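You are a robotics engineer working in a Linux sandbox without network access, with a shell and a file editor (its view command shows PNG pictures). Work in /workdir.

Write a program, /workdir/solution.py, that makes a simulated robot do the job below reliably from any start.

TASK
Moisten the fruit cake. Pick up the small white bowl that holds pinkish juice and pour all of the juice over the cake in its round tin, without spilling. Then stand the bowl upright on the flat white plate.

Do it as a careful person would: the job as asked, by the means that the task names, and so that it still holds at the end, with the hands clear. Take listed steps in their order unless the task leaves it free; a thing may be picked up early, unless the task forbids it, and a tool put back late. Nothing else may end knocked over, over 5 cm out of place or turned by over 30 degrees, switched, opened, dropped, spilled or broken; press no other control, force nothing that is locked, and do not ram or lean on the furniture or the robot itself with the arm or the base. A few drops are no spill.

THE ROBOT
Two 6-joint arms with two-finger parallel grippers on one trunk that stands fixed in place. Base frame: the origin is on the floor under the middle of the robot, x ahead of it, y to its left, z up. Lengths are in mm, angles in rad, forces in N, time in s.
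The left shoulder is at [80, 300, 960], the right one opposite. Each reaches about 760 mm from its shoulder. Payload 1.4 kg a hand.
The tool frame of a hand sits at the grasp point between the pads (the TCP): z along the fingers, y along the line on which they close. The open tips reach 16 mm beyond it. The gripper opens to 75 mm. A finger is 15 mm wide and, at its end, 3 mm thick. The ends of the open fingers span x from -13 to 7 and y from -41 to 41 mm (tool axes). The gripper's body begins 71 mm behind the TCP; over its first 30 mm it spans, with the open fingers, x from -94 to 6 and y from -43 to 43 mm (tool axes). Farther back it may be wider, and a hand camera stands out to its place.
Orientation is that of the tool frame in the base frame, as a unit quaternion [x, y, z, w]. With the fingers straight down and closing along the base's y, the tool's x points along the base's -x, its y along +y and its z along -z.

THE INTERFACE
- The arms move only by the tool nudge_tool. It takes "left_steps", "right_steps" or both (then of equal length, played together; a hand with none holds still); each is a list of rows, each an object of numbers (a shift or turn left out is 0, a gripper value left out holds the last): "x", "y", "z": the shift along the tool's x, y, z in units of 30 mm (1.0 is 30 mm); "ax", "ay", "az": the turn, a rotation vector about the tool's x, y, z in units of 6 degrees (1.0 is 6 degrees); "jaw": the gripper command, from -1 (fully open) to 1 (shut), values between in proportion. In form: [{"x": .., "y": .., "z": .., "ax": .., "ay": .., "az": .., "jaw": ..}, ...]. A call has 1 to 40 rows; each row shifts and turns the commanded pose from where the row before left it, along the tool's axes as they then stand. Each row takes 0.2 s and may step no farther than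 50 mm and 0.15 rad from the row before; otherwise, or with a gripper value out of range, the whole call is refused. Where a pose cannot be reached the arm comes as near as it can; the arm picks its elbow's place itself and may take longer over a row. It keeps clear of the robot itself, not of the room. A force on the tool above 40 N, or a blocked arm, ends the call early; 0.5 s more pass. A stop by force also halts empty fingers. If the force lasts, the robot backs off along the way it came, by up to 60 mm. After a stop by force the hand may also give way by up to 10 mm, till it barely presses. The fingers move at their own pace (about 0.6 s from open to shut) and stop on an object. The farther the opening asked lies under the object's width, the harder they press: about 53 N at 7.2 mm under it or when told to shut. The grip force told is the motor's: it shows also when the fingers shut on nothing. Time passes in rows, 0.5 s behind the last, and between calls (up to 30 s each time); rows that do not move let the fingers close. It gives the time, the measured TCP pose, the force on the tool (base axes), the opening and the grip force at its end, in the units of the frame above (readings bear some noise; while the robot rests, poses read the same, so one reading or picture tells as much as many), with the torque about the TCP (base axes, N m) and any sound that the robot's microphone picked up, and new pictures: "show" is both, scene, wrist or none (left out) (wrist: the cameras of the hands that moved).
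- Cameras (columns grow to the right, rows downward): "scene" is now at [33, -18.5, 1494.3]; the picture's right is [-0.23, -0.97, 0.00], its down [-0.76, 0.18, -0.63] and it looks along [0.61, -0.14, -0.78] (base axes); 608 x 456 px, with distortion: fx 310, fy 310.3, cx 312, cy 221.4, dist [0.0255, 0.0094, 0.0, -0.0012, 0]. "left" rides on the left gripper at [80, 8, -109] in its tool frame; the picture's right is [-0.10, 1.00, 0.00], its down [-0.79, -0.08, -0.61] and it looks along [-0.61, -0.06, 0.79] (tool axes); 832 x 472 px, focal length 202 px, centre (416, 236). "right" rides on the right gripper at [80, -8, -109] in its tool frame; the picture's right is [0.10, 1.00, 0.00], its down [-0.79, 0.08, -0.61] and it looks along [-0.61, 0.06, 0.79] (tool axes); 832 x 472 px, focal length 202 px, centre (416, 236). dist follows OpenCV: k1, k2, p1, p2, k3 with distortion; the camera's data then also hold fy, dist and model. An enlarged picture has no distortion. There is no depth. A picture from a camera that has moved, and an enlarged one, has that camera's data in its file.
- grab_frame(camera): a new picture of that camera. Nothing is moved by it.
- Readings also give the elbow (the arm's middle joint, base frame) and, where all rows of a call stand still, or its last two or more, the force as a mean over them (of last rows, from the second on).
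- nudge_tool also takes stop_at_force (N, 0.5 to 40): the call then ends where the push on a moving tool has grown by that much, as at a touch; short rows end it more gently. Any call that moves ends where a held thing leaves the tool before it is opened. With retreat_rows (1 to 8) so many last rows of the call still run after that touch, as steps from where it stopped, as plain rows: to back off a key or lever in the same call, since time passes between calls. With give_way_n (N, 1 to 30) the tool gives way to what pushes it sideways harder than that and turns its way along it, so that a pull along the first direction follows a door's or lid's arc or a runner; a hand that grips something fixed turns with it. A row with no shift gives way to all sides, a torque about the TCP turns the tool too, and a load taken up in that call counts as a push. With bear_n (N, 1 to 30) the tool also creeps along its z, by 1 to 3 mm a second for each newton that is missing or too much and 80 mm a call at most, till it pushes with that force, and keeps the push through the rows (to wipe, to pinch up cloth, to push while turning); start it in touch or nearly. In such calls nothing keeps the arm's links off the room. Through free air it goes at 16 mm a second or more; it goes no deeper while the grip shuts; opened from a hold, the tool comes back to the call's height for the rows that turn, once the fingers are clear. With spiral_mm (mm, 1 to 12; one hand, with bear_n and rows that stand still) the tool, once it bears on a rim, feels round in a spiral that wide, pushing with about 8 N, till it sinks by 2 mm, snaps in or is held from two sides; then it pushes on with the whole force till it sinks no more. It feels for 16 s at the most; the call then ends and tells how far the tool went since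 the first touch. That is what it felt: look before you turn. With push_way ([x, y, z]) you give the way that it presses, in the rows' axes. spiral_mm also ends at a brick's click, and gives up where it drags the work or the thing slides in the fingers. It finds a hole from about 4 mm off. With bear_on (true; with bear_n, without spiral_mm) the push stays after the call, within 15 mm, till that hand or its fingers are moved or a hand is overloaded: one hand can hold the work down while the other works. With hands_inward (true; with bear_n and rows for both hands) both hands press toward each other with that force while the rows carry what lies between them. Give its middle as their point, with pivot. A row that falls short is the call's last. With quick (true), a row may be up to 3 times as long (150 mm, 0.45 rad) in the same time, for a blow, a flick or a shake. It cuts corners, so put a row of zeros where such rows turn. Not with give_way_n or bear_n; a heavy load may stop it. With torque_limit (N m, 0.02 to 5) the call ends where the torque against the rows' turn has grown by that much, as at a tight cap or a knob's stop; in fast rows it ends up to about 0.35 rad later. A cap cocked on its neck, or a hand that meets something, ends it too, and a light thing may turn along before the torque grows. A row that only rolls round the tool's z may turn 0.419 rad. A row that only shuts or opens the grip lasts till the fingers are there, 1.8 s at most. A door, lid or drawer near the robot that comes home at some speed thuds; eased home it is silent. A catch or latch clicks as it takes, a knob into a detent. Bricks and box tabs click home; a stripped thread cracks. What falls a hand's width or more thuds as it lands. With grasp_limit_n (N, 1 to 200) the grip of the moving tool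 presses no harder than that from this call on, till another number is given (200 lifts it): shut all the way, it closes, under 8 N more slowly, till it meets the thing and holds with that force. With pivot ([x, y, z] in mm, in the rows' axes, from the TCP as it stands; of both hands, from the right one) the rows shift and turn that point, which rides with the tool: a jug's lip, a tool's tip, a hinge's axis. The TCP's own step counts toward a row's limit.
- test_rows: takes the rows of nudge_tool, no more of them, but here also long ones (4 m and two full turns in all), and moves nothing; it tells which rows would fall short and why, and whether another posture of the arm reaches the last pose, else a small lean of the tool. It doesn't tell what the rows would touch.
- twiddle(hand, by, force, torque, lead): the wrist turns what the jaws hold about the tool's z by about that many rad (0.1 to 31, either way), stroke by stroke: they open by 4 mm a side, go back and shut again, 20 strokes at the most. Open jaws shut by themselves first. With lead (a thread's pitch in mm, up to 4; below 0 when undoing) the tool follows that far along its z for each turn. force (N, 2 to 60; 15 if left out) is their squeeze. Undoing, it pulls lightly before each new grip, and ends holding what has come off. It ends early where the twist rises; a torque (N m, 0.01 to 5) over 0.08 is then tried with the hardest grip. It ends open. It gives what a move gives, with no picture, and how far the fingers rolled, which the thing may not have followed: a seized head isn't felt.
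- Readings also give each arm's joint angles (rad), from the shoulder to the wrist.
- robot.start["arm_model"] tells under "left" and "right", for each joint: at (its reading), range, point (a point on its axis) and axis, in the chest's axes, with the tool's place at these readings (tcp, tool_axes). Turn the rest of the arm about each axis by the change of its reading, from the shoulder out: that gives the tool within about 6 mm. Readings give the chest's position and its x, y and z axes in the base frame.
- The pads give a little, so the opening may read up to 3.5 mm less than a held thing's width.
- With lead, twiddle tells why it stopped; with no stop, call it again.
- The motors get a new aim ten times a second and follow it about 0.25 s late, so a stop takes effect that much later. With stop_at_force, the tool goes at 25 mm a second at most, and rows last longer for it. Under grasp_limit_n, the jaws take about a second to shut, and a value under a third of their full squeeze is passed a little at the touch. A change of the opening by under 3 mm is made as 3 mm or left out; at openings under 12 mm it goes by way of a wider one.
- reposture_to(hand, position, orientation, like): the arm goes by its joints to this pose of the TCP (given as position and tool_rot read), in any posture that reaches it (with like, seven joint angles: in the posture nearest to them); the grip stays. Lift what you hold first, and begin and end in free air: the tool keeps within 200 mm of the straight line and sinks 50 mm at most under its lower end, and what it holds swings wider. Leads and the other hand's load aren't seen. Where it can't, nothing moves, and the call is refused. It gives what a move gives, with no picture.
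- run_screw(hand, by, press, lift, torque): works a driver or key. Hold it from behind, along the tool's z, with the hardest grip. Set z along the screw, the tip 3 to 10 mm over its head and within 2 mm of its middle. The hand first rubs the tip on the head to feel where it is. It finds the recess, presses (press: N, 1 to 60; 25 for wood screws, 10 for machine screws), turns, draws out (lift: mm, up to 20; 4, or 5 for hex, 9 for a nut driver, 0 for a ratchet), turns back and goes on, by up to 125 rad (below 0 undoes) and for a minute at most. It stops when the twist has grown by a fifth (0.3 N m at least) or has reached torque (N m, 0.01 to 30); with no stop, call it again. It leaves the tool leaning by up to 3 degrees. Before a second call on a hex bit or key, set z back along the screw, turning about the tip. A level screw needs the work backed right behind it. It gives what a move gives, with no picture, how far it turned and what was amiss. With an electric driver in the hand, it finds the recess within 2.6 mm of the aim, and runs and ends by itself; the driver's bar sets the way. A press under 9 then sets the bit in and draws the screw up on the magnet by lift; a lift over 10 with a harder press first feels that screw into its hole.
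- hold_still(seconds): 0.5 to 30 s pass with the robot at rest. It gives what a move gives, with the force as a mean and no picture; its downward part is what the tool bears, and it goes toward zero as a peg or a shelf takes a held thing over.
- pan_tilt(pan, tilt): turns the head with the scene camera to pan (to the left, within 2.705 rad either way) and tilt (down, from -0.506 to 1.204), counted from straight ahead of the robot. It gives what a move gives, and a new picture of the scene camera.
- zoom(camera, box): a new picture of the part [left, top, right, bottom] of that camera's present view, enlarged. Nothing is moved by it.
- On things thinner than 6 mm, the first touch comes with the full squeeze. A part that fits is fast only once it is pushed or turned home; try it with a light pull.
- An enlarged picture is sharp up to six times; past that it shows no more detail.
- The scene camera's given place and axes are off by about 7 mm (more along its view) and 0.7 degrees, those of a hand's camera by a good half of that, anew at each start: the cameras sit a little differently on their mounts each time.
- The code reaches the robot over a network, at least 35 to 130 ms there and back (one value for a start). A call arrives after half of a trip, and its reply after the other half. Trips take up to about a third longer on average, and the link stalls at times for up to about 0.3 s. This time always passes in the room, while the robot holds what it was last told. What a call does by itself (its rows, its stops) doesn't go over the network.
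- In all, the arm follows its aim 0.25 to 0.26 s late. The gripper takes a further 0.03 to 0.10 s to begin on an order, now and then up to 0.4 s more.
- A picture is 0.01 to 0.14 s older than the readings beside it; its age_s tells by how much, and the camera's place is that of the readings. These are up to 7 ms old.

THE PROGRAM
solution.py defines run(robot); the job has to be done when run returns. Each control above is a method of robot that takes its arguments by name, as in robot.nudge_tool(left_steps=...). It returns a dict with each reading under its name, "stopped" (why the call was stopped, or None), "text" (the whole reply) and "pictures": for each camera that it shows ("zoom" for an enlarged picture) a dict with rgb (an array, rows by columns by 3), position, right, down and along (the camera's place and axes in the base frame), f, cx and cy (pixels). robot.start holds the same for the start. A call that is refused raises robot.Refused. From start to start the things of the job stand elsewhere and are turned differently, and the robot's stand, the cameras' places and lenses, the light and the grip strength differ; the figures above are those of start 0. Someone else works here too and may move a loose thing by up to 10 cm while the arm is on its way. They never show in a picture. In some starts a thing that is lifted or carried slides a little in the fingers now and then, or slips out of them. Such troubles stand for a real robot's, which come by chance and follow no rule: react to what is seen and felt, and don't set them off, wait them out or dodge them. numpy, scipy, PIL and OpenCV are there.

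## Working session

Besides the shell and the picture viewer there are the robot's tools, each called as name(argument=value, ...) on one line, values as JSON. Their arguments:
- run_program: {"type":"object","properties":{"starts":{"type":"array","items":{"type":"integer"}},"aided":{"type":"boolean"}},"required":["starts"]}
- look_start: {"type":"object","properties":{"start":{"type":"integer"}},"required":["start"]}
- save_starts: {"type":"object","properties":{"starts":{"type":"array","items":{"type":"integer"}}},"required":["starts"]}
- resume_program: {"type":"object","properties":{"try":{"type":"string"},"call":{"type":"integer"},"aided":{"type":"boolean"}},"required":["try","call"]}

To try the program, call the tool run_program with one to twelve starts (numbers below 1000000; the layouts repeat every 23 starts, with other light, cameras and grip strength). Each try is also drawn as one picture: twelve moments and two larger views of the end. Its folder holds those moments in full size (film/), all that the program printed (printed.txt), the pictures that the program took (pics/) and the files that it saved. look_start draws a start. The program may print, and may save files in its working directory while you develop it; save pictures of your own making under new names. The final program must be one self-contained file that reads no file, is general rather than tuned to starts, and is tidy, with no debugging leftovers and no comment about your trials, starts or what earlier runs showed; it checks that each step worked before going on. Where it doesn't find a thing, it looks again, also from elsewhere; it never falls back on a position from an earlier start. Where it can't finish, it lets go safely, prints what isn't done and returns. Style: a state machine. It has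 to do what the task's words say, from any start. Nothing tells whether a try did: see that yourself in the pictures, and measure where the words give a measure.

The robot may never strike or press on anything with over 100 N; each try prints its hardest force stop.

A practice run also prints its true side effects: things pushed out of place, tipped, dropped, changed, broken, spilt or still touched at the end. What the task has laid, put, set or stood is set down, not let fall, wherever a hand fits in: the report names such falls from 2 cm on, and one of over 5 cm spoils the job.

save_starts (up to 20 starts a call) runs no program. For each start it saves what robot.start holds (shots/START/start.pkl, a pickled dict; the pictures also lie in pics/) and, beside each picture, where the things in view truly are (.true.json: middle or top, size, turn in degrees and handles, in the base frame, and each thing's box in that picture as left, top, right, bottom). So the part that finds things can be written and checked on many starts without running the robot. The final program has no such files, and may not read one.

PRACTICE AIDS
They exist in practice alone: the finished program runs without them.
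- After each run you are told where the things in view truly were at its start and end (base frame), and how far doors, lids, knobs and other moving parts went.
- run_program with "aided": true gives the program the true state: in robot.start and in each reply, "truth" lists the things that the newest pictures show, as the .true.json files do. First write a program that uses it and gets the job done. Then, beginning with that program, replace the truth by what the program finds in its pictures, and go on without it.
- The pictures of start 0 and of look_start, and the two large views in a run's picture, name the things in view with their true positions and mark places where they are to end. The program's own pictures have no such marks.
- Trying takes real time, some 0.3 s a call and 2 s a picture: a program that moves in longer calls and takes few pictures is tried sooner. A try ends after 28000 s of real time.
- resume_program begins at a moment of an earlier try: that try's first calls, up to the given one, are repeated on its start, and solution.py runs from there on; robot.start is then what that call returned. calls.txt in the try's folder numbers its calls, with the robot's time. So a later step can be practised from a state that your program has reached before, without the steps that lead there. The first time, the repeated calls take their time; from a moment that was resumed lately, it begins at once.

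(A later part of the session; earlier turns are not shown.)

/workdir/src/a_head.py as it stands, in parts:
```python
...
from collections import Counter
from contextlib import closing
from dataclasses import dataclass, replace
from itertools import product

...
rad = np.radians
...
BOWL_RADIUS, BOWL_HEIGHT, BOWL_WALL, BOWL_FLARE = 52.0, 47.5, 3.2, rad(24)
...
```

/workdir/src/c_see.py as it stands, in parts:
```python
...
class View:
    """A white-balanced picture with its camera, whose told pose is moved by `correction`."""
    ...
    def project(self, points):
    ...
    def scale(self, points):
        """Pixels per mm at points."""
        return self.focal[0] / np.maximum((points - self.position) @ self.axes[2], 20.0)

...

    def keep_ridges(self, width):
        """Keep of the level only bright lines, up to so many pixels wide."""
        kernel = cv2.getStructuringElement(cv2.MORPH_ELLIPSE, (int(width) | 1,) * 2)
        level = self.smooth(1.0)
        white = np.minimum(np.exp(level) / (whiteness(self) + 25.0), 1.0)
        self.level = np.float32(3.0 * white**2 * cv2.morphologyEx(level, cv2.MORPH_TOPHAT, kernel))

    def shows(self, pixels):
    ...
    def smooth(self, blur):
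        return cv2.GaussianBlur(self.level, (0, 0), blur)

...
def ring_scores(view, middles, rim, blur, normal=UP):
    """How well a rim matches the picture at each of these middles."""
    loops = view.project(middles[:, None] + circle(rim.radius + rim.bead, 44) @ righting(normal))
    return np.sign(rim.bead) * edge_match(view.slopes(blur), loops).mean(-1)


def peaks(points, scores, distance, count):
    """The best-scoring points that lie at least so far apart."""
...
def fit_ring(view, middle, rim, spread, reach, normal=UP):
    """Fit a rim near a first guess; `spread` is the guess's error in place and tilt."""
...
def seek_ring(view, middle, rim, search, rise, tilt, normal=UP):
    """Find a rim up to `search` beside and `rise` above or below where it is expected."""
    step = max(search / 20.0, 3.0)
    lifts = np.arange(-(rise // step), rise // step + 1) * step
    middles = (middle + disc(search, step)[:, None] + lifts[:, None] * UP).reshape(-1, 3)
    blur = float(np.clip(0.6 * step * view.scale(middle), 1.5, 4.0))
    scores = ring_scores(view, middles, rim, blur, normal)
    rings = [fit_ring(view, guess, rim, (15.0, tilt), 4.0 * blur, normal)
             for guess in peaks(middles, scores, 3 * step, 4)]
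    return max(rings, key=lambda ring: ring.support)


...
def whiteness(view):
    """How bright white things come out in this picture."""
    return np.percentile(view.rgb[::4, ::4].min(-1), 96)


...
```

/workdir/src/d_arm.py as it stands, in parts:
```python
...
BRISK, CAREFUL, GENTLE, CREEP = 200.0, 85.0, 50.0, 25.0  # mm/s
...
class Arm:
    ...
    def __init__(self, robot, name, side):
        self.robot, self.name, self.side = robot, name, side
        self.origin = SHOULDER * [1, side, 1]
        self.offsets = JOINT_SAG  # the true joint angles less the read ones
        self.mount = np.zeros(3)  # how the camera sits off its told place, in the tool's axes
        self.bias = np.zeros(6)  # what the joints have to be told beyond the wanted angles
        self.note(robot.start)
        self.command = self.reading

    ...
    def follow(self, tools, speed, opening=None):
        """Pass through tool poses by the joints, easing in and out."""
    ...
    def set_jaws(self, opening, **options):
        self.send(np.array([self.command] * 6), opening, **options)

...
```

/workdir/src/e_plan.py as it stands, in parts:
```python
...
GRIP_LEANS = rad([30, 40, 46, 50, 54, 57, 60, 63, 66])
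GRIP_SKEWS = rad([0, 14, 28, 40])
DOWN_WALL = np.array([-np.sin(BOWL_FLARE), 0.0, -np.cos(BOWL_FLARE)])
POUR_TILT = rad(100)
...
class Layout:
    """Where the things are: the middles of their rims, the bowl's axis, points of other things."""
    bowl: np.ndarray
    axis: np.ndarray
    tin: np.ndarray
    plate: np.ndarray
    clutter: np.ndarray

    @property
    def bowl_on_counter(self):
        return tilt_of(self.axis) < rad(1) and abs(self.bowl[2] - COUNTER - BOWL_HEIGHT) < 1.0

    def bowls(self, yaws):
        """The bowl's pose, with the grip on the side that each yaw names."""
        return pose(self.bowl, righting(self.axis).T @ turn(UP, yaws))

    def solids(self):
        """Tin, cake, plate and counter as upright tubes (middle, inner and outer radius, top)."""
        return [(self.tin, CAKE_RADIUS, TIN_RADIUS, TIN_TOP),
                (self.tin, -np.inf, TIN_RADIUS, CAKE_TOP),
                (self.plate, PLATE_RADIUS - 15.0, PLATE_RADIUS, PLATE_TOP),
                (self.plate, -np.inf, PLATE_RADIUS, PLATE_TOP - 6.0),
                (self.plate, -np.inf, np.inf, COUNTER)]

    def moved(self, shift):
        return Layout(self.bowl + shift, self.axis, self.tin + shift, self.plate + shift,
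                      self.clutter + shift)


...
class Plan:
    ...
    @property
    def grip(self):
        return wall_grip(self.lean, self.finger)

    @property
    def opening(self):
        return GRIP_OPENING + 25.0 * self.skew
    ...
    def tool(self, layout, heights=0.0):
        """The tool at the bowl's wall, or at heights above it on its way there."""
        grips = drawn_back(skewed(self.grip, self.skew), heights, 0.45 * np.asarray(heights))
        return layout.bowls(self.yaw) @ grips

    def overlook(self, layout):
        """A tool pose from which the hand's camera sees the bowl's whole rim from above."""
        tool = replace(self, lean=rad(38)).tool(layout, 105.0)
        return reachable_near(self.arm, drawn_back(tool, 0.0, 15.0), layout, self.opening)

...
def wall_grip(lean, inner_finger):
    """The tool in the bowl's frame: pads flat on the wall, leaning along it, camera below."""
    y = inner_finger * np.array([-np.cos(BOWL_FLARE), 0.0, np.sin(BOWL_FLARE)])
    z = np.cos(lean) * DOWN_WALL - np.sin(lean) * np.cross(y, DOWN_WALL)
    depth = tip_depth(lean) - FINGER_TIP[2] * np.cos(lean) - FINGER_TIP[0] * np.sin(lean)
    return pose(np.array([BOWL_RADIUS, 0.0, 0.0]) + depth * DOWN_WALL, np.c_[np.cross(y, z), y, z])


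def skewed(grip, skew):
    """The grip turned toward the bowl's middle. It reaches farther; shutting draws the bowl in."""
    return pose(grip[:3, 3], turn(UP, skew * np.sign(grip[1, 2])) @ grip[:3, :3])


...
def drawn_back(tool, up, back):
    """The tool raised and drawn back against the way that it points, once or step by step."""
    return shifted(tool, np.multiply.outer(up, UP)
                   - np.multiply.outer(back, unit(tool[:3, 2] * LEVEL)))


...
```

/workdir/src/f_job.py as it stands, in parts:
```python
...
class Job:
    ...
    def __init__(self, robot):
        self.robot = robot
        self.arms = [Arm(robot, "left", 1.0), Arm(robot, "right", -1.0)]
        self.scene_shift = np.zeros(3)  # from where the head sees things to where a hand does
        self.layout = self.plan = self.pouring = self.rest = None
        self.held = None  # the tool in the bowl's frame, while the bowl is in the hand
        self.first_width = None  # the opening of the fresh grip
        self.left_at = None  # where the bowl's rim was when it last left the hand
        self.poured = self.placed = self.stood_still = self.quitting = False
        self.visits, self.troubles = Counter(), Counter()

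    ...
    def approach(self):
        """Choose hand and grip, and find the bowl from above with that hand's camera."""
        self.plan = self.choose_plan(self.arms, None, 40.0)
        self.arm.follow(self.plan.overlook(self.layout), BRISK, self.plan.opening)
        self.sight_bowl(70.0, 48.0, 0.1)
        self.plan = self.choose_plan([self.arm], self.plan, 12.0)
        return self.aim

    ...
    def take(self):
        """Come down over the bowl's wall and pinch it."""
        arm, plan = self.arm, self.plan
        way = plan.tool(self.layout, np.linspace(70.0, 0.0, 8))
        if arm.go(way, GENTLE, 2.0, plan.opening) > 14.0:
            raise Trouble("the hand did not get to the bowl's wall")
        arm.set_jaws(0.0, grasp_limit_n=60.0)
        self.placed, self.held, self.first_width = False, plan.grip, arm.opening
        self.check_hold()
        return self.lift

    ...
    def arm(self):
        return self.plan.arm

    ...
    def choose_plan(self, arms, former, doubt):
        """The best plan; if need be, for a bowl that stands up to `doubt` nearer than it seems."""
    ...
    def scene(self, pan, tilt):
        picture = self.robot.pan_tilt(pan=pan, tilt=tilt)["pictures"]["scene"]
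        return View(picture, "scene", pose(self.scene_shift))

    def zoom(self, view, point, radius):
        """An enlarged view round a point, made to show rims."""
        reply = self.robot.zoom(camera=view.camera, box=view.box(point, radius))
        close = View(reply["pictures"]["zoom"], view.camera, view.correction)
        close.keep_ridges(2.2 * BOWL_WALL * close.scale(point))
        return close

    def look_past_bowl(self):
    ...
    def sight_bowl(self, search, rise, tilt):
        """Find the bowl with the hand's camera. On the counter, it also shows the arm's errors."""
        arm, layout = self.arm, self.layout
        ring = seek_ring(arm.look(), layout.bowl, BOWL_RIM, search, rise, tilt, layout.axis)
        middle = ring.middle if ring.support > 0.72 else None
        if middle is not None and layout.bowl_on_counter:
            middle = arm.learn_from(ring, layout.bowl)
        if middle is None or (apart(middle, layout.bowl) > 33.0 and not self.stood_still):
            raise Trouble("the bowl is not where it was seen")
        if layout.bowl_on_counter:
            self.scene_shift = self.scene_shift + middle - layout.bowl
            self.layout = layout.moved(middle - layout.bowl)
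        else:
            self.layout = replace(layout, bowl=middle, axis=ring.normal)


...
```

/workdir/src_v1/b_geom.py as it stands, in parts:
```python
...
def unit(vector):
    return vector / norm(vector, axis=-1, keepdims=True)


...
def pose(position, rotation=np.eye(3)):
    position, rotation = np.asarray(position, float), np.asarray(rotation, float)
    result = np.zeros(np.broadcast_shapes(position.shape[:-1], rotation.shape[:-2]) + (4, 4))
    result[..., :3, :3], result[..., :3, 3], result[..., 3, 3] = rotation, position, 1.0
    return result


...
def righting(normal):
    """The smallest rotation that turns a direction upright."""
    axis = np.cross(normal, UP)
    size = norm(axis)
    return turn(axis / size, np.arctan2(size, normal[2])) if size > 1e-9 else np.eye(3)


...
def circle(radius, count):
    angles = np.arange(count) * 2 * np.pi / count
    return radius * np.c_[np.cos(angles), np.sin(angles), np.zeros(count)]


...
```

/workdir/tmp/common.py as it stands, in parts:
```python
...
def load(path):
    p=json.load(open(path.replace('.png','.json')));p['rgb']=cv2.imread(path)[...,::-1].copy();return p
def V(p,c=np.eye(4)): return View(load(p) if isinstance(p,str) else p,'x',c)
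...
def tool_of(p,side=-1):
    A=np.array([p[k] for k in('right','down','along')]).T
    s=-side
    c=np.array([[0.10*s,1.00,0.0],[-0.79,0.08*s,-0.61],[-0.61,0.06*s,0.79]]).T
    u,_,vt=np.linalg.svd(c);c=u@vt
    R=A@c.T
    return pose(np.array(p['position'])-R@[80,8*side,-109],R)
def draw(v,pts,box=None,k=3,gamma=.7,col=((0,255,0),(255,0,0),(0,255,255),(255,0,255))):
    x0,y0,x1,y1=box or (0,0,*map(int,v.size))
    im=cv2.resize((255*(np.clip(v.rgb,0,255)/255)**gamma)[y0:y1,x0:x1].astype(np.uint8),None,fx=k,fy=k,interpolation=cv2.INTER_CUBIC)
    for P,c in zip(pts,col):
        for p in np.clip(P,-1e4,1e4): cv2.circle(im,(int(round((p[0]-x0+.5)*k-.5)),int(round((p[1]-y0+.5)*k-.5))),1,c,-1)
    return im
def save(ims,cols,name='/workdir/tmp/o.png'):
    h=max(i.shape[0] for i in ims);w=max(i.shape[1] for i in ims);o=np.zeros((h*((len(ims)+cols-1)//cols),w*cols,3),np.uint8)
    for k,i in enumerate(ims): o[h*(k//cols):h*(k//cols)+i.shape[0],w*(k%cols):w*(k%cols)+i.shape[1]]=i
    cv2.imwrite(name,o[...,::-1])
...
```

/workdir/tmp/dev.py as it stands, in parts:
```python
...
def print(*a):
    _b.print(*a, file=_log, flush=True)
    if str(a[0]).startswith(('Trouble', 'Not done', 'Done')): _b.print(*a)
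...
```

View /workdir/tmp/o.png

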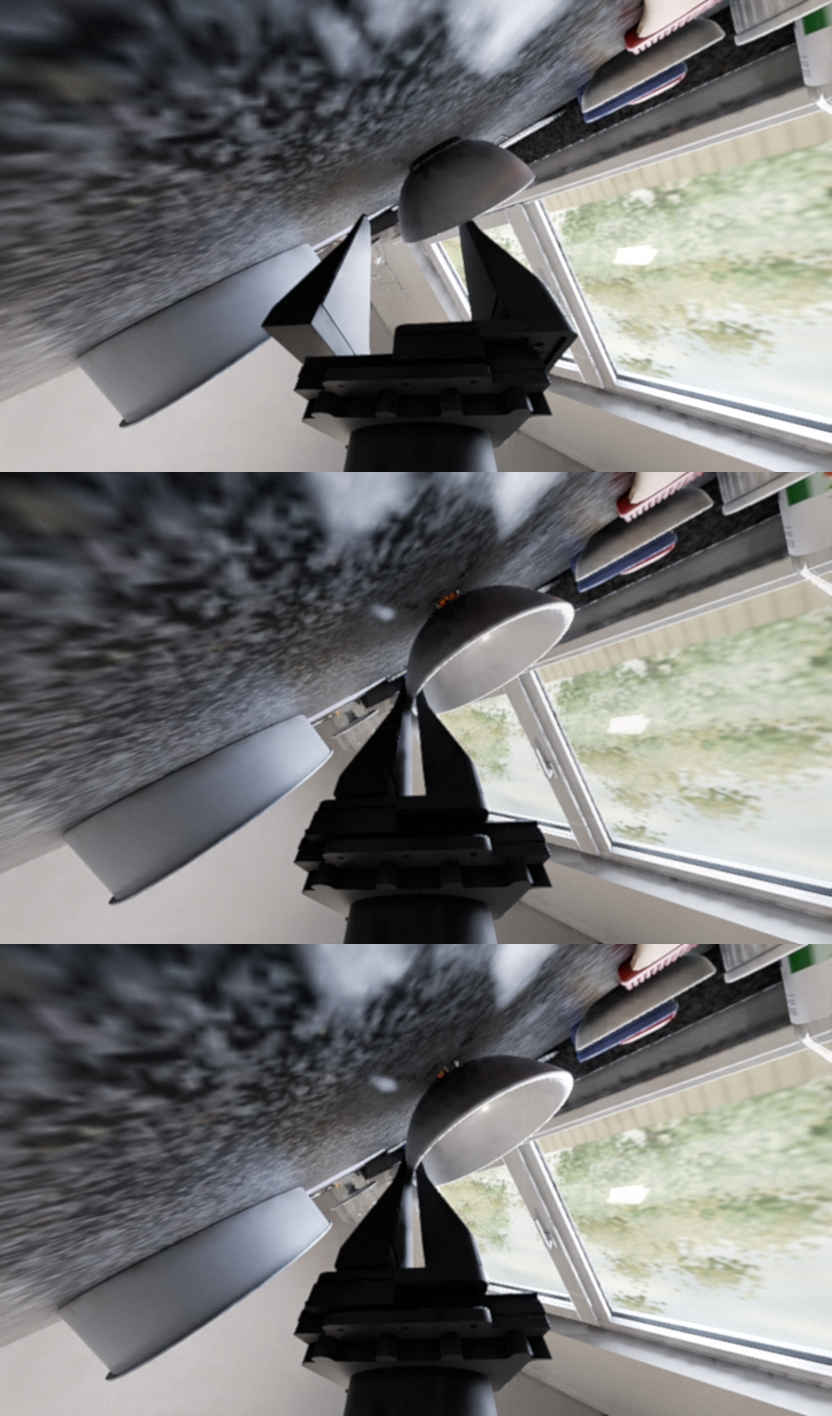

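View /workdir/runs/018_start37/film.png

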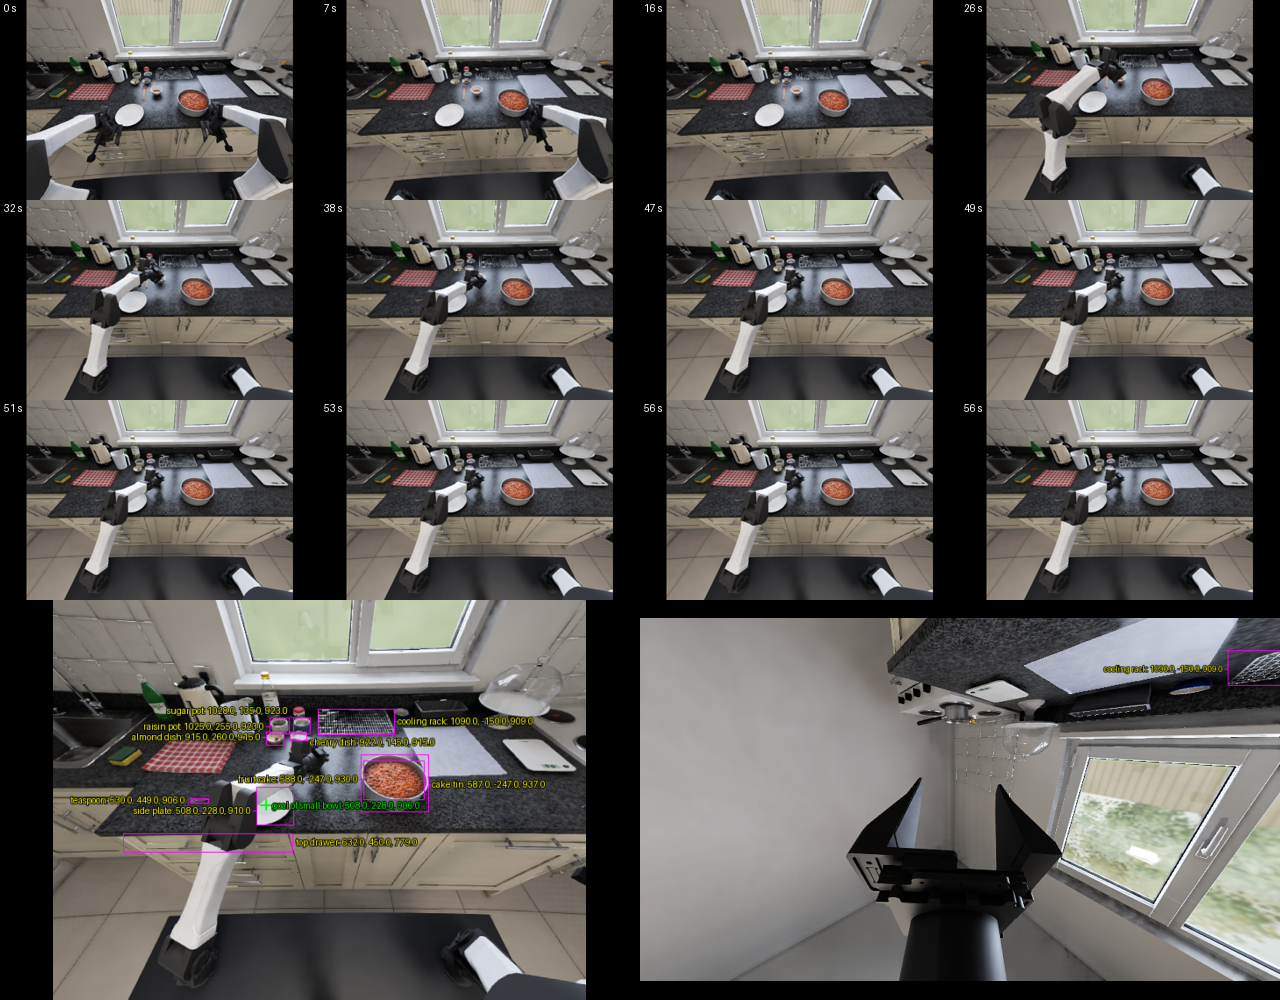

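```bash
cd /workdir; cat > tmp/t14.py <<'E'
exec(open('/workdir/tmp/common.py').read())
ims=[]
L=['runs/018_start37/pics/028_left.png']
for run in ('017_start37','017_start14'):
    L+= [p for p in sorted(glob.glob(f'runs/{run}/pics/*_left.png'))][4:5]
print(L)
for path in L:
    p=load(path);T=tool_of(p,1);v=V(p,inv(T))   # view in the tool frame
    best=[]
    for dl in range(0,50,5):
      for depth in (-6,-3,0,3):
        g=wall_grip(rad(63),1); g=pose(g[:3,3]+depth*DOWN_WALL,wall_grip(rad(63-dl),1)[:3,:3]); B=inv(g)
        r=fit_ring(v,B[:3,3],BOWL_RIM,(4.,.1),6.,B[:3,2]); best.append((r.support,dl,depth,r))
    s,dl,depth,r=max(best,key=lambda b:b[0])
    n=r.normal; y=np.array([0,1,0.])
    # express tool in the bowl's frame
    rad_dir=-(r.middle-(r.middle@n)*n); x=unit(rad_dir); Bw=pose(r.middle,np.c_[x,np.cross(n,x),n]); G=inv(Bw)
    print(path,s,dl,depth,'tcp in bowl',G[:3,3],'y',G[:3,1].round(2).tolist(),'z',G[:3,2].round(2).tolist(),'lean',np.degrees(np.arccos(G[:3,2]@DOWN_WALL)))
    for l in (63,40,33): g=wall_grip(rad(l),1);print('  model',l,g[:3,3],g[:3,1].round(2).tolist(),g[:3,2].round(2).tolist())
    ims.append(draw(v,[v.project(r.middle+circle(52,90)@righting(n))],(330,60,650,300),2))
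save(ims,3)
E
python3 tmp/t14.py
```

```text
['runs/018_start37/pics/028_left.png']
runs/018_start37/pics/028_left.png 0.875 20 -6 tcp in bowl [49.2 -0.  -4.6] y [-0.92, 0.11, 0.39] z [-0.25, 0.6, -0.76] lean 37.03381907021179
  model 63 [48.7  0.  -7.4] [-0.91, 0.0, 0.41] [-0.18, 0.89, -0.41]
  model 40 [ 46.8   0.  -11.8] [-0.91, 0.0, 0.41] [-0.31, 0.64, -0.7]
  model 33 [ 46.8   0.  -11.7] [-0.91, 0.0, 0.41] [-0.34, 0.54, -0.77]
```

View /workdir/tmp/o.png

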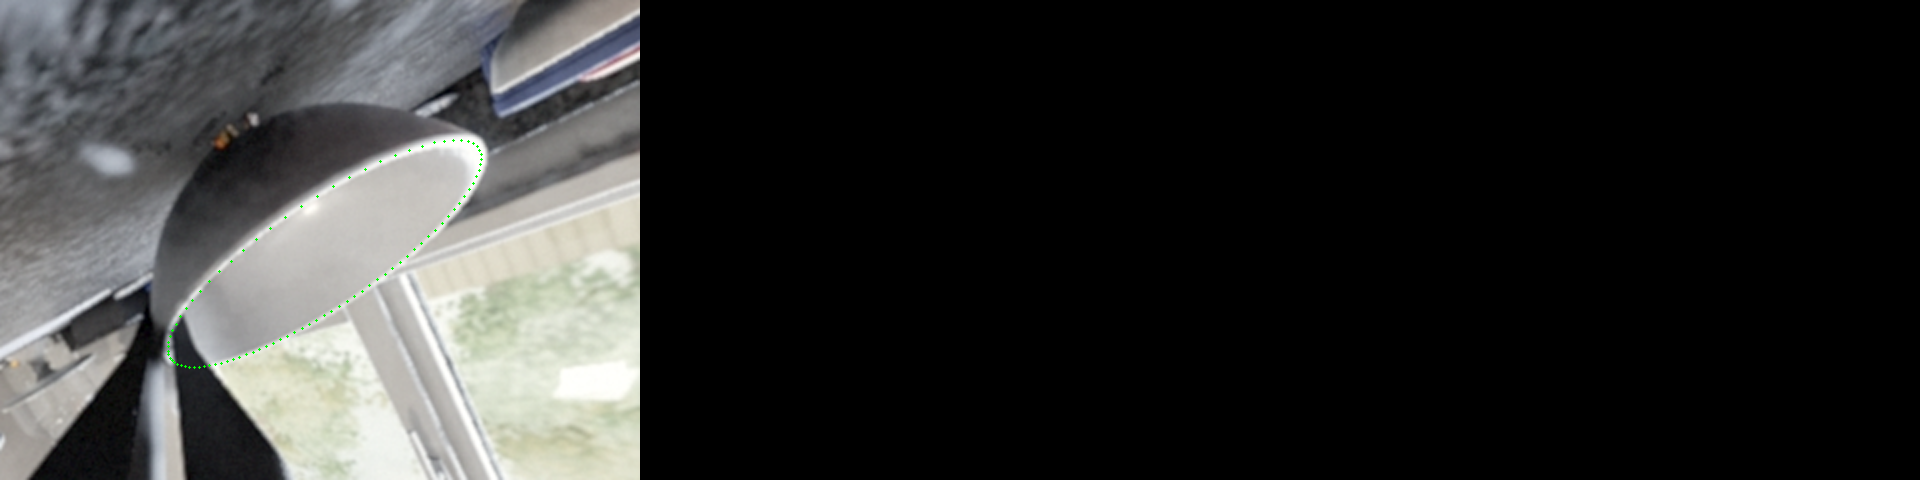

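```bash
cd /workdir; cp -r src src_v2; python3 - <<'E'
import re
def sub(f,a,b):
    s=open('src/'+f).read(); assert s.count(a)==1,(f,a,s.count(a)); open('src/'+f,'w').write(s.replace(a,b))
sub('a_head.py','from contextlib import closing\n','from contextlib import closing\nfrom copy import copy\n')
sub('c_see.py','''    def keep_ridges(self, width):
        """Keep of the level only bright lines, up to so many pixels wide."""
        kernel = cv2.getStructuringElement(cv2.MORPH_ELLIPSE, (int(width) | 1,) * 2)
        level = self.smooth(1.0)
        white = np.minimum(np.exp(level) / (whiteness(self) + 25.0), 1.0)
        self.level = np.float32(3.0 * white**2 * cv2.morphologyEx(level, cv2.MORPH_TOPHAT, kernel))
''','''    def ridges(self, point):
        """This view with only bright lines left, about as wide as a rim is at the point."""
        width = int(2.2 * BOWL_WALL * self.scale(point) + 3.0) | 1
        level = cv2.GaussianBlur(np.log(self.rgb.min(-1) + 25.0), (0, 0), 1.0)
        lines = cv2.morphologyEx(level, cv2.MORPH_TOPHAT,
                                 cv2.getStructuringElement(cv2.MORPH_ELLIPSE, (width, width)))
        white = np.minimum(np.exp(level) / (whiteness(self) + 25.0), 1.0)
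        view = copy(self)
        view.level = np.float32(3.0 * white**2 * lines)
        return view
''')
sub('c_see.py','''    scores = ring_scores(view, middles, rim, blur, normal)
    rings = [fit_ring(view, guess, rim, (15.0, tilt), 4.0 * blur, normal)
             for guess in peaks(middles, scores, 3 * step, 4)]
''','''    rings = [fit_ring(view, guess, rim, (15.0, tilt), 4.0 * blur, normal)
             for look in (view, view.ridges(middle))
             for guess in peaks(middles, ring_scores(look, middles, rim, blur, normal), 3 * step, 3)]
''')
sub('f_job.py','''        close = View(reply["pictures"]["zoom"], view.camera, view.correction)
        close.keep_ridges(2.2 * BOWL_WALL * close.scale(point))
        return close
''','''        return View(reply["pictures"]["zoom"], view.camera, view.correction).ridges(point)
''')
# shift per arm
sub('d_arm.py','''        self.bias = np.zeros(6)  # what''','''        self.shift = np.zeros(3)  # from where the head sees things to where this hand does
        self.bias = np.zeros(6)  # what''')
sub('f_job.py','''        self.scene_shift = np.zeros(3)  # from where the head sees things to where a hand does
''','')
sub('f_job.py','''        self.plan = self.choose_plan(self.arms, None, 40.0)
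        self.arm.follow(self.plan.overlook(self.layout), BRISK, self.plan.opening)
''','''        former_shift = self.shift
        self.plan = self.choose_plan(self.arms, None, 40.0)
        self.layout = self.layout.moved(self.shift - former_shift)
        height = 105.0 + 30.0 * self.troubles[self.approach]
        self.arm.follow(self.plan.overlook(self.layout, height), BRISK, self.plan.opening)
''')
sub('f_job.py','''    @property
    def bowl(self):''','''    @property
    def shift(self):
        return self.arm.shift if self.plan else np.zeros(3)

    @property
    def bowl(self):''')
sub('f_job.py','pose(self.scene_shift))','pose(self.shift))')
sub('f_job.py','self.scene_shift = self.scene_shift + middle - layout.bowl','arm.shift = arm.shift + middle - layout.bowl')
sub('f_job.py','ring.support > 0.72 else None','ring.support > (0.85 if layout.bowl_on_counter else 0.7) else None')
sub('f_job.py','''        arm.set_jaws(0.0, grasp_limit_n=60.0)
''','''        for squeeze in (5.0, 60.0):
            arm.set_jaws(0.0, grasp_limit_n=squeeze)
''')
sub('f_job.py','"""Come down over the bowl\'s wall and pinch it."""','"""Come down over the bowl\'s wall and pinch it: softly, so that nothing slops, then hard."""')
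# skewed grip model
sub('e_plan.py','''    def grip(self):
        return wall_grip(self.lean, self.finger)
''','''    def grip(self):
        """The tool in the bowl's frame once shut. Askew fingers roll the bowl toward them."""
        return pose(wall_grip(self.lean, self.finger)[:3, 3],
                    wall_grip(self.lean - ROLL_PER_SKEW * self.skew, self.finger)[:3, :3])
''')
sub('e_plan.py','''        grips = drawn_back(skewed(self.grip, self.skew), heights, 0.45 * np.asarray(heights))
        return layout.bowls(self.yaw) @ grips

    def overlook(self, layout):
        """A tool pose from which the hand's camera sees the bowl's whole rim from above."""
        tool = replace(self, lean=rad(38)).tool(layout, 105.0)
''','''        grip = skewed(wall_grip(self.lean, self.finger), self.skew)
        return layout.bowls(self.yaw) @ drawn_back(grip, heights, 0.45 * np.asarray(heights))

    def overlook(self, layout, height):
        """A tool pose from which the hand's camera sees the bowl's whole rim from above."""
        tool = replace(self, lean=rad(38)).tool(layout, height)
''')
sub('e_plan.py','GRIP_SKEWS = rad([0, 14, 28, 40])\n','GRIP_SKEWS, ROLL_PER_SKEW = rad([0, 14, 28, 40]), 0.65\n')
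sub('e_plan.py','"""The grip turned toward the bowl\'s middle. It reaches farther; shutting draws the bowl in."""','"""The grip turned toward the bowl\'s middle, so that the arm reaches a farther bowl."""')
E
./build.sh dev; grep -n "overlook" tmp/t8.py; sed -i 's/overlook(\([A-Za-z]*\))/overlook(\1,105.)/' tmp/t8.py; timeout 500 python3 tmp/t8.py
```

```text
1412 solution.py
13:    G=p.tool(L);look=p.overlook(L);cam=carried(look,np.array([[80.,0,-109]]))[0]-L.bowl
0 right f1 lean 46 skew 0 pours True cost 0.6 | cam 206,127 c 0.0 gap 81 desc spare [146.2 159.2 165.7 169. ] climb 0.0 >cake 0.0 pour 0.1 show 25 >plate 0.0 back 70 rest 0.4 1.2s
1 right f-1 lean 54 skew 0 pours True cost 0.6 | cam 249,127 c 0.3 gap 102 desc spare [27.9 29.9 28.8 25.4] climb 0.6 >cake 0.6 pour 0.1 show 19 >plate 0.0 back 70 rest 0.4 0.2s
2 right f-1 lean 54 skew 0 pours True cost 0.8 | cam 249,127 c 0.0 gap 99 desc spare [20.7 24.1 24.  21.7] climb 0.5 >cake 0.5 pour 0.1 show 17 >plate 0.0 back 70 rest 0.4 0.5s
3 right f-1 lean 46 skew 0 pours True cost 0.6 | cam 206,127 c 0.0 gap 91 desc spare [142.2 155.5 162.2 165.9] climb 0.0 >cake 0.0 pour 0.1 show 14 >plate 0.0 back 70 rest 0.4 1.1s
4 right f-1 lean 54 skew 0 pours True cost 0.6 | cam 206,127 c 0.0 gap 96 desc spare [147.1 157.  161.  161.9] climb 0.1 >cake 0.0 pour 0.1 show 20 >plate 0.0 back 70 rest 0.4 1.2s
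5 right f-1 lean 54 skew 0 pours True cost 0.8 | cam 238,127 c 0.0 gap 126 desc spare [48.  50.9 50.4 47.5] climb 0.3 >cake 0.3 pour 0.3 show 25 >plate 0.1 back 70 rest 0.4 1.1s
6 left f1 lean 54 skew 0 pours True cost 0.7 | cam 206,127 c 0.0 gap 126 desc spare [172.5 185.  190.7 193.2] climb 0.1 >cake 0.0 pour 0.2 show 15 >plate 0.2 back 70 rest 0.4 0.7s
7 right f1 lean 50 skew 0 pours True cost 0.6 | cam 206,127 c 0.0 gap 79 desc spare [161.8 175.  181.3 184.5] climb 0.0 >cake 0.0 pour 0.1 show 24 >plate 0.0 back 70 rest 0.4 1.0s
8 right f1 lean 50 skew 0 pours True cost 0.6 | cam 222,127 c 0.0 gap 69 desc spare [40.3 44.2 44.5 42.4] climb 0.6 >cake 0.6 pour 0.1 show 26 >plate 0.0 back 70 rest 0.4 0.7s
9 right f-1 lean 60 skew 0 pours True cost 3.6 | cam 269,127 c 1.9 gap 91 desc spare [25.1 25.2 22.7 18. ] climb 2.0 >cake 0.3 pour 0.1 show 25 >plate 0.0 back 70 rest 1.4 1.3s
10 right f1 lean 50 skew 0 pours True cost 0.6 | cam 206,127 c 0.0 gap 70 desc spare [101.9 109.9 112.9 113.1] climb 0.0 >cake 0.0 pour 0.1 show 26 >plate 0.0 back 70 rest 0.4 1.2s
11 right f1 lean 46 skew 0 pours True cost 0.6 | cam 206,127 c 0.0 gap 76 desc spare [147.  160.2 166.6 170.1] climb 0.0 >cake 0.0 pour 0.1 show 21 >plate 0.0 back 70 rest 0.4 1.0s
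12 right f-1 lean 57 skew 0 pours True cost 1.4 | cam 266,127 c 0.4 gap 96 desc spare [24.2 25.1 23.3 19.2] climb 0.7 >cake 0.4 pour 0.1 show 23 >plate 0.0 back 70 rest 0.5 0.9s
13 right f-1 lean 50 skew 0 pours True cost 0.7 | cam 206,127 c 0.0 gap 126 desc spare [134.3 144.5 148.9 150.4] climb 0.0 >cake 0.0 pour 0.2 show 24 >plate 0.3 back 70 rest 0.4 1.3s
14 left f1 lean 51 skew 14 pours False cost 10.0 | cam 286,127 c 0.6 gap 136 desc spare [14.3 14.7 12.5  8.2] climb 2.9 relay [542.2  22.2 947.5] 0.7s
15 left f1 lean 50 skew 0 pours False cost 5.1 | cam 237,127 c 0.1 gap 136 desc spare [29.5 32.6 32.3 29.8] climb 0.7 relay [579.5  43.5 947.5] 1.3s
16 right f-1 lean 50 skew 0 pours True cost 0.6 | cam 206,127 c 0.0 gap 92 desc spare [164.  177.4 183.9 187.2] climb 0.0 >cake 0.0 pour 0.1 show 19 >plate 0.0 back 70 rest 0.4 1.0s
17 right f-1 lean 46 skew 0 pours True cost 0.6 | cam 206,127 c 0.0 gap 95 desc spare [134.6 146.5 152.1 154.7] climb 0.0 >cake 0.0 pour 0.1 show 23 >plate 0.0 back 70 rest 0.4 1.0s
18 right f1 lean 46 skew 0 pours True cost 0.6 | cam 206,127 c 0.0 gap 81 desc spare [129.4 140.8 146.  148.3] climb 0.0 >cake 0.0 pour 0.1 show 20 >plate 0.0 back 70 rest 0.4 1.2s
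19 right f-1 lean 54 skew 0 pours True cost 0.6 | cam 249,127 c 0.2 gap 102 desc spare [33.5 35.7 34.7 31.5] climb 0.4 >cake 0.4 pour 0.1 show 24 >plate 0.0 back 70 rest 0.4 1.0s
20 left f1 lean 57 skew 0 pours True cost 3.2 | cam 260,127 c 0.9 gap 136 desc spare [ 9.4 11.4 10.4  7.2] climb 2.0 >cake 0.9 pour 0.6 show 12 >plate 0.2 back 70 rest 0.5 0.3s
21 right f-1 lean 50 skew 0 pours True cost 0.6 | cam 206,127 c 0.0 gap 92 desc spare [ 90.4  98.5 101.5 102. ] climb 0.0 >cake 0.0 pour 0.1 show 23 >plate 0.0 back 70 rest 0.4 0.9s
22 right f-1 lean 50 skew 0 pours True cost 0.6 | cam 233,127 c 0.0 gap 103 desc spare [33.9 37.3 37.1 34.7] climb 0.6 >cake 0.6 pour 0.1 show 25 >plate 0.0 back 70 rest 0.4 0.9s
```

run_program(starts=[37,60,83,43], aided=true)

```text
start 37: the program ran to its end; ended at 212 s after 89 calls; force stops 0; side effects: none; picture: runs/019_start37/film.png
truly, at the start (base frame, mm): small bowl middle [747.0, 37.0, 925.0], turned -21.0 degrees; cake tin middle [587.0, -247.0, 937.0], turned -102.0 degrees; plate top [508.0, 228.0, 906.0], turned -176.0 degrees; side plate middle [508.0, 228.0, 910.0], turned -176.0 degrees; teaspoon middle [530.0, 449.0, 906.0], turned -90.0 degrees; fruit cake middle [588.0, -247.0, 930.0]; top drawer middle [632.0, 450.0, 779.0], slid to 0.0 (shut 0.0, open 475.0); right middle cupboard door middle [434.0, -299.0, 511.0], turned to 0.0 degrees (shut 0.0, open 108.0); second drawer middle [632.0, 450.0, 635.0], slid to 0.0 (shut 0.0, open 475.0)
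truly, at the end (base frame, mm): small bowl middle [509.0, 235.0, 931.0], turned 51.0 degrees; cake tin middle [587.0, -247.0, 937.0], turned -102.0 degrees; plate top [506.0, 230.0, 906.0], turned -177.0 degrees; teaspoon middle [530.0, 449.0, 906.0], turned -90.0 degrees
truly, parts that move: top drawer slides from 0 (shut) to 475 (open) mm: 0 at the start, 0 to 0 on the way, 0 at the end; right middle cupboard door turns from 0 (shut) to 108 (open) degrees: 0 at the start, 0 to 0 on the way, 0 at the end; second drawer slides from 0 (shut) to 475 (open) mm: 0 at the start, 0 to 0 on the way, 0 at the end; left middle cupboard door turns from 0 (shut) to 108 (open) degrees: 0 at the start, 0 to 0 on the way, 0 at the end
Done: the juice is on the cake and the bowl stands on the plate.

start 60: the program ran to its end; ended at 205 s after 88 calls; force stops 0; side effects: spilled 5 ml or g; something was spilt; picture: runs/019_start60/film.png
truly, at the start (base frame, mm): small bowl middle [747.0, 37.0, 925.0], turned -21.0 degrees; cake tin middle [587.0, -247.0, 937.0], turned -102.0 degrees; plate top [508.0, 228.0, 906.0], turned -176.0 degrees; side plate middle [508.0, 228.0, 910.0], turned -176.0 degrees; teaspoon middle [530.0, 449.0, 906.0], turned -90.0 degrees; fruit cake middle [588.0, -247.0, 930.0]; top drawer middle [632.0, 450.0, 779.0], slid to 0.0 (shut 0.0, open 475.0); right middle cupboard door middle [434.0, -299.0, 511.0], turned to 0.0 degrees (shut 0.0, open 108.0); second drawer middle [632.0, 450.0, 635.0], slid to 0.0 (shut 0.0, open 475.0)
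truly, at the end (base frame, mm): small bowl middle [508.0, 231.0, 931.0], turned 55.0 degrees; cake tin middle [587.0, -247.0, 937.0], turned -102.0 degrees; plate top [504.0, 230.0, 906.0], turned -177.0 degrees; teaspoon middle [530.0, 449.0, 906.0], turned -90.0 degrees
truly, parts that move: top drawer slides from 0 (shut) to 475 (open) mm: 0 at the start, 0 to 0 on the way, 0 at the end; right middle cupboard door turns from 0 (shut) to 108 (open) degrees: 0 at the start, 0 to 0 on the way, 0 at the end; second drawer slides from 0 (shut) to 475 (open) mm: 0 at the start, 0 to 0 on the way, 0 at the end; left middle cupboard door turns from 0 (shut) to 108 (open) degrees: 0 at the start, 0 to 0 on the way, 0 at the end
Done: the juice is on the cake and the bowl stands on the plate.

start 83: the program ran to its end; ended at 201 s after 84 calls; force stops 0; side effects: none; picture: runs/019_start83/film.png
truly, at the start (base frame, mm): small bowl middle [747.0, 37.0, 925.0], turned -21.0 degrees; cake tin middle [587.0, -247.0, 937.0], turned -102.0 degrees; plate top [508.0, 228.0, 906.0], turned -176.0 degrees; side plate middle [508.0, 228.0, 910.0], turned -176.0 degrees; teaspoon middle [530.0, 449.0, 906.0], turned -90.0 degrees; fruit cake middle [588.0, -247.0, 930.0]; top drawer middle [632.0, 450.0, 779.0], slid to 0.0 (shut 0.0, open 475.0); right middle cupboard door middle [434.0, -299.0, 511.0], turned to 0.0 degrees (shut 0.0, open 108.0); second drawer middle [632.0, 450.0, 635.0], slid to 0.0 (shut 0.0, open 475.0)
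truly, at the end (base frame, mm): small bowl middle [508.0, 228.0, 931.0], turned 48.0 degrees; cake tin middle [587.0, -247.0, 937.0], turned -102.0 degrees; plate top [507.0, 229.0, 906.0], turned -176.0 degrees; teaspoon middle [530.0, 449.0, 906.0], turned -90.0 degrees
truly, parts that move: top drawer slides from 0 (shut) to 475 (open) mm: 0 at the start, 0 to 0 on the way, 0 at the end; right middle cupboard door turns from 0 (shut) to 108 (open) degrees: 0 at the start, 0 to 0 on the way, 0 at the end; second drawer slides from 0 (shut) to 475 (open) mm: 0 at the start, 0 to 0 on the way, 0 at the end; left middle cupboard door turns from 0 (shut) to 108 (open) degrees: 0 at the start, 0 to 0 on the way, 0 at the end
Done: the juice is on the cake and the bowl stands on the plate.

start 43: the program ran to its end; ended at 166 s after 71 calls; force stops 0; side effects: none; picture: runs/019_start43/film.png
truly, at the start (base frame, mm): small bowl middle [725.0, 22.0, 925.0], turned 85.0 degrees; cake tin middle [504.0, -197.0, 937.0], turned 84.0 degrees; plate top [486.0, 210.0, 906.0], turned -98.0 degrees; side plate middle [486.0, 210.0, 910.0], turned -98.0 degrees; teaspoon middle [530.0, 449.0, 906.0], turned -90.0 degrees; fruit cake middle [503.0, -197.0, 930.0]; top drawer middle [632.0, 450.0, 779.0], slid to 0.0 (shut 0.0, open 475.0); right middle cupboard door middle [434.0, -299.0, 511.0], turned to 0.0 degrees (shut 0.0, open 108.0); second drawer middle [632.0, 450.0, 635.0], slid to 0.0 (shut 0.0, open 475.0)
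truly, at the end (base frame, mm): small bowl middle [515.0, 198.0, 931.0], turned 99.0 degrees; cake tin middle [504.0, -197.0, 937.0], turned 84.0 degrees; plate top [486.0, 210.0, 906.0], turned -98.0 degrees; teaspoon middle [530.0, 449.0, 906.0], turned -90.0 degrees
truly, parts that move: top drawer slides from 0 (shut) to 475 (open) mm: 0 at the start, 0 to 0 on the way, 0 at the end; right middle cupboard door turns from 0 (shut) to 108 (open) degrees: 0 at the start, 0 to 0 on the way, 0 at the end; second drawer slides from 0 (shut) to 475 (open) mm: 0 at the start, 0 to 0 on the way, 0 at the end
Trouble in set_down: the plate is not under the bowl
Done: the juice is on the cake and the bowl stands on the plate.
```

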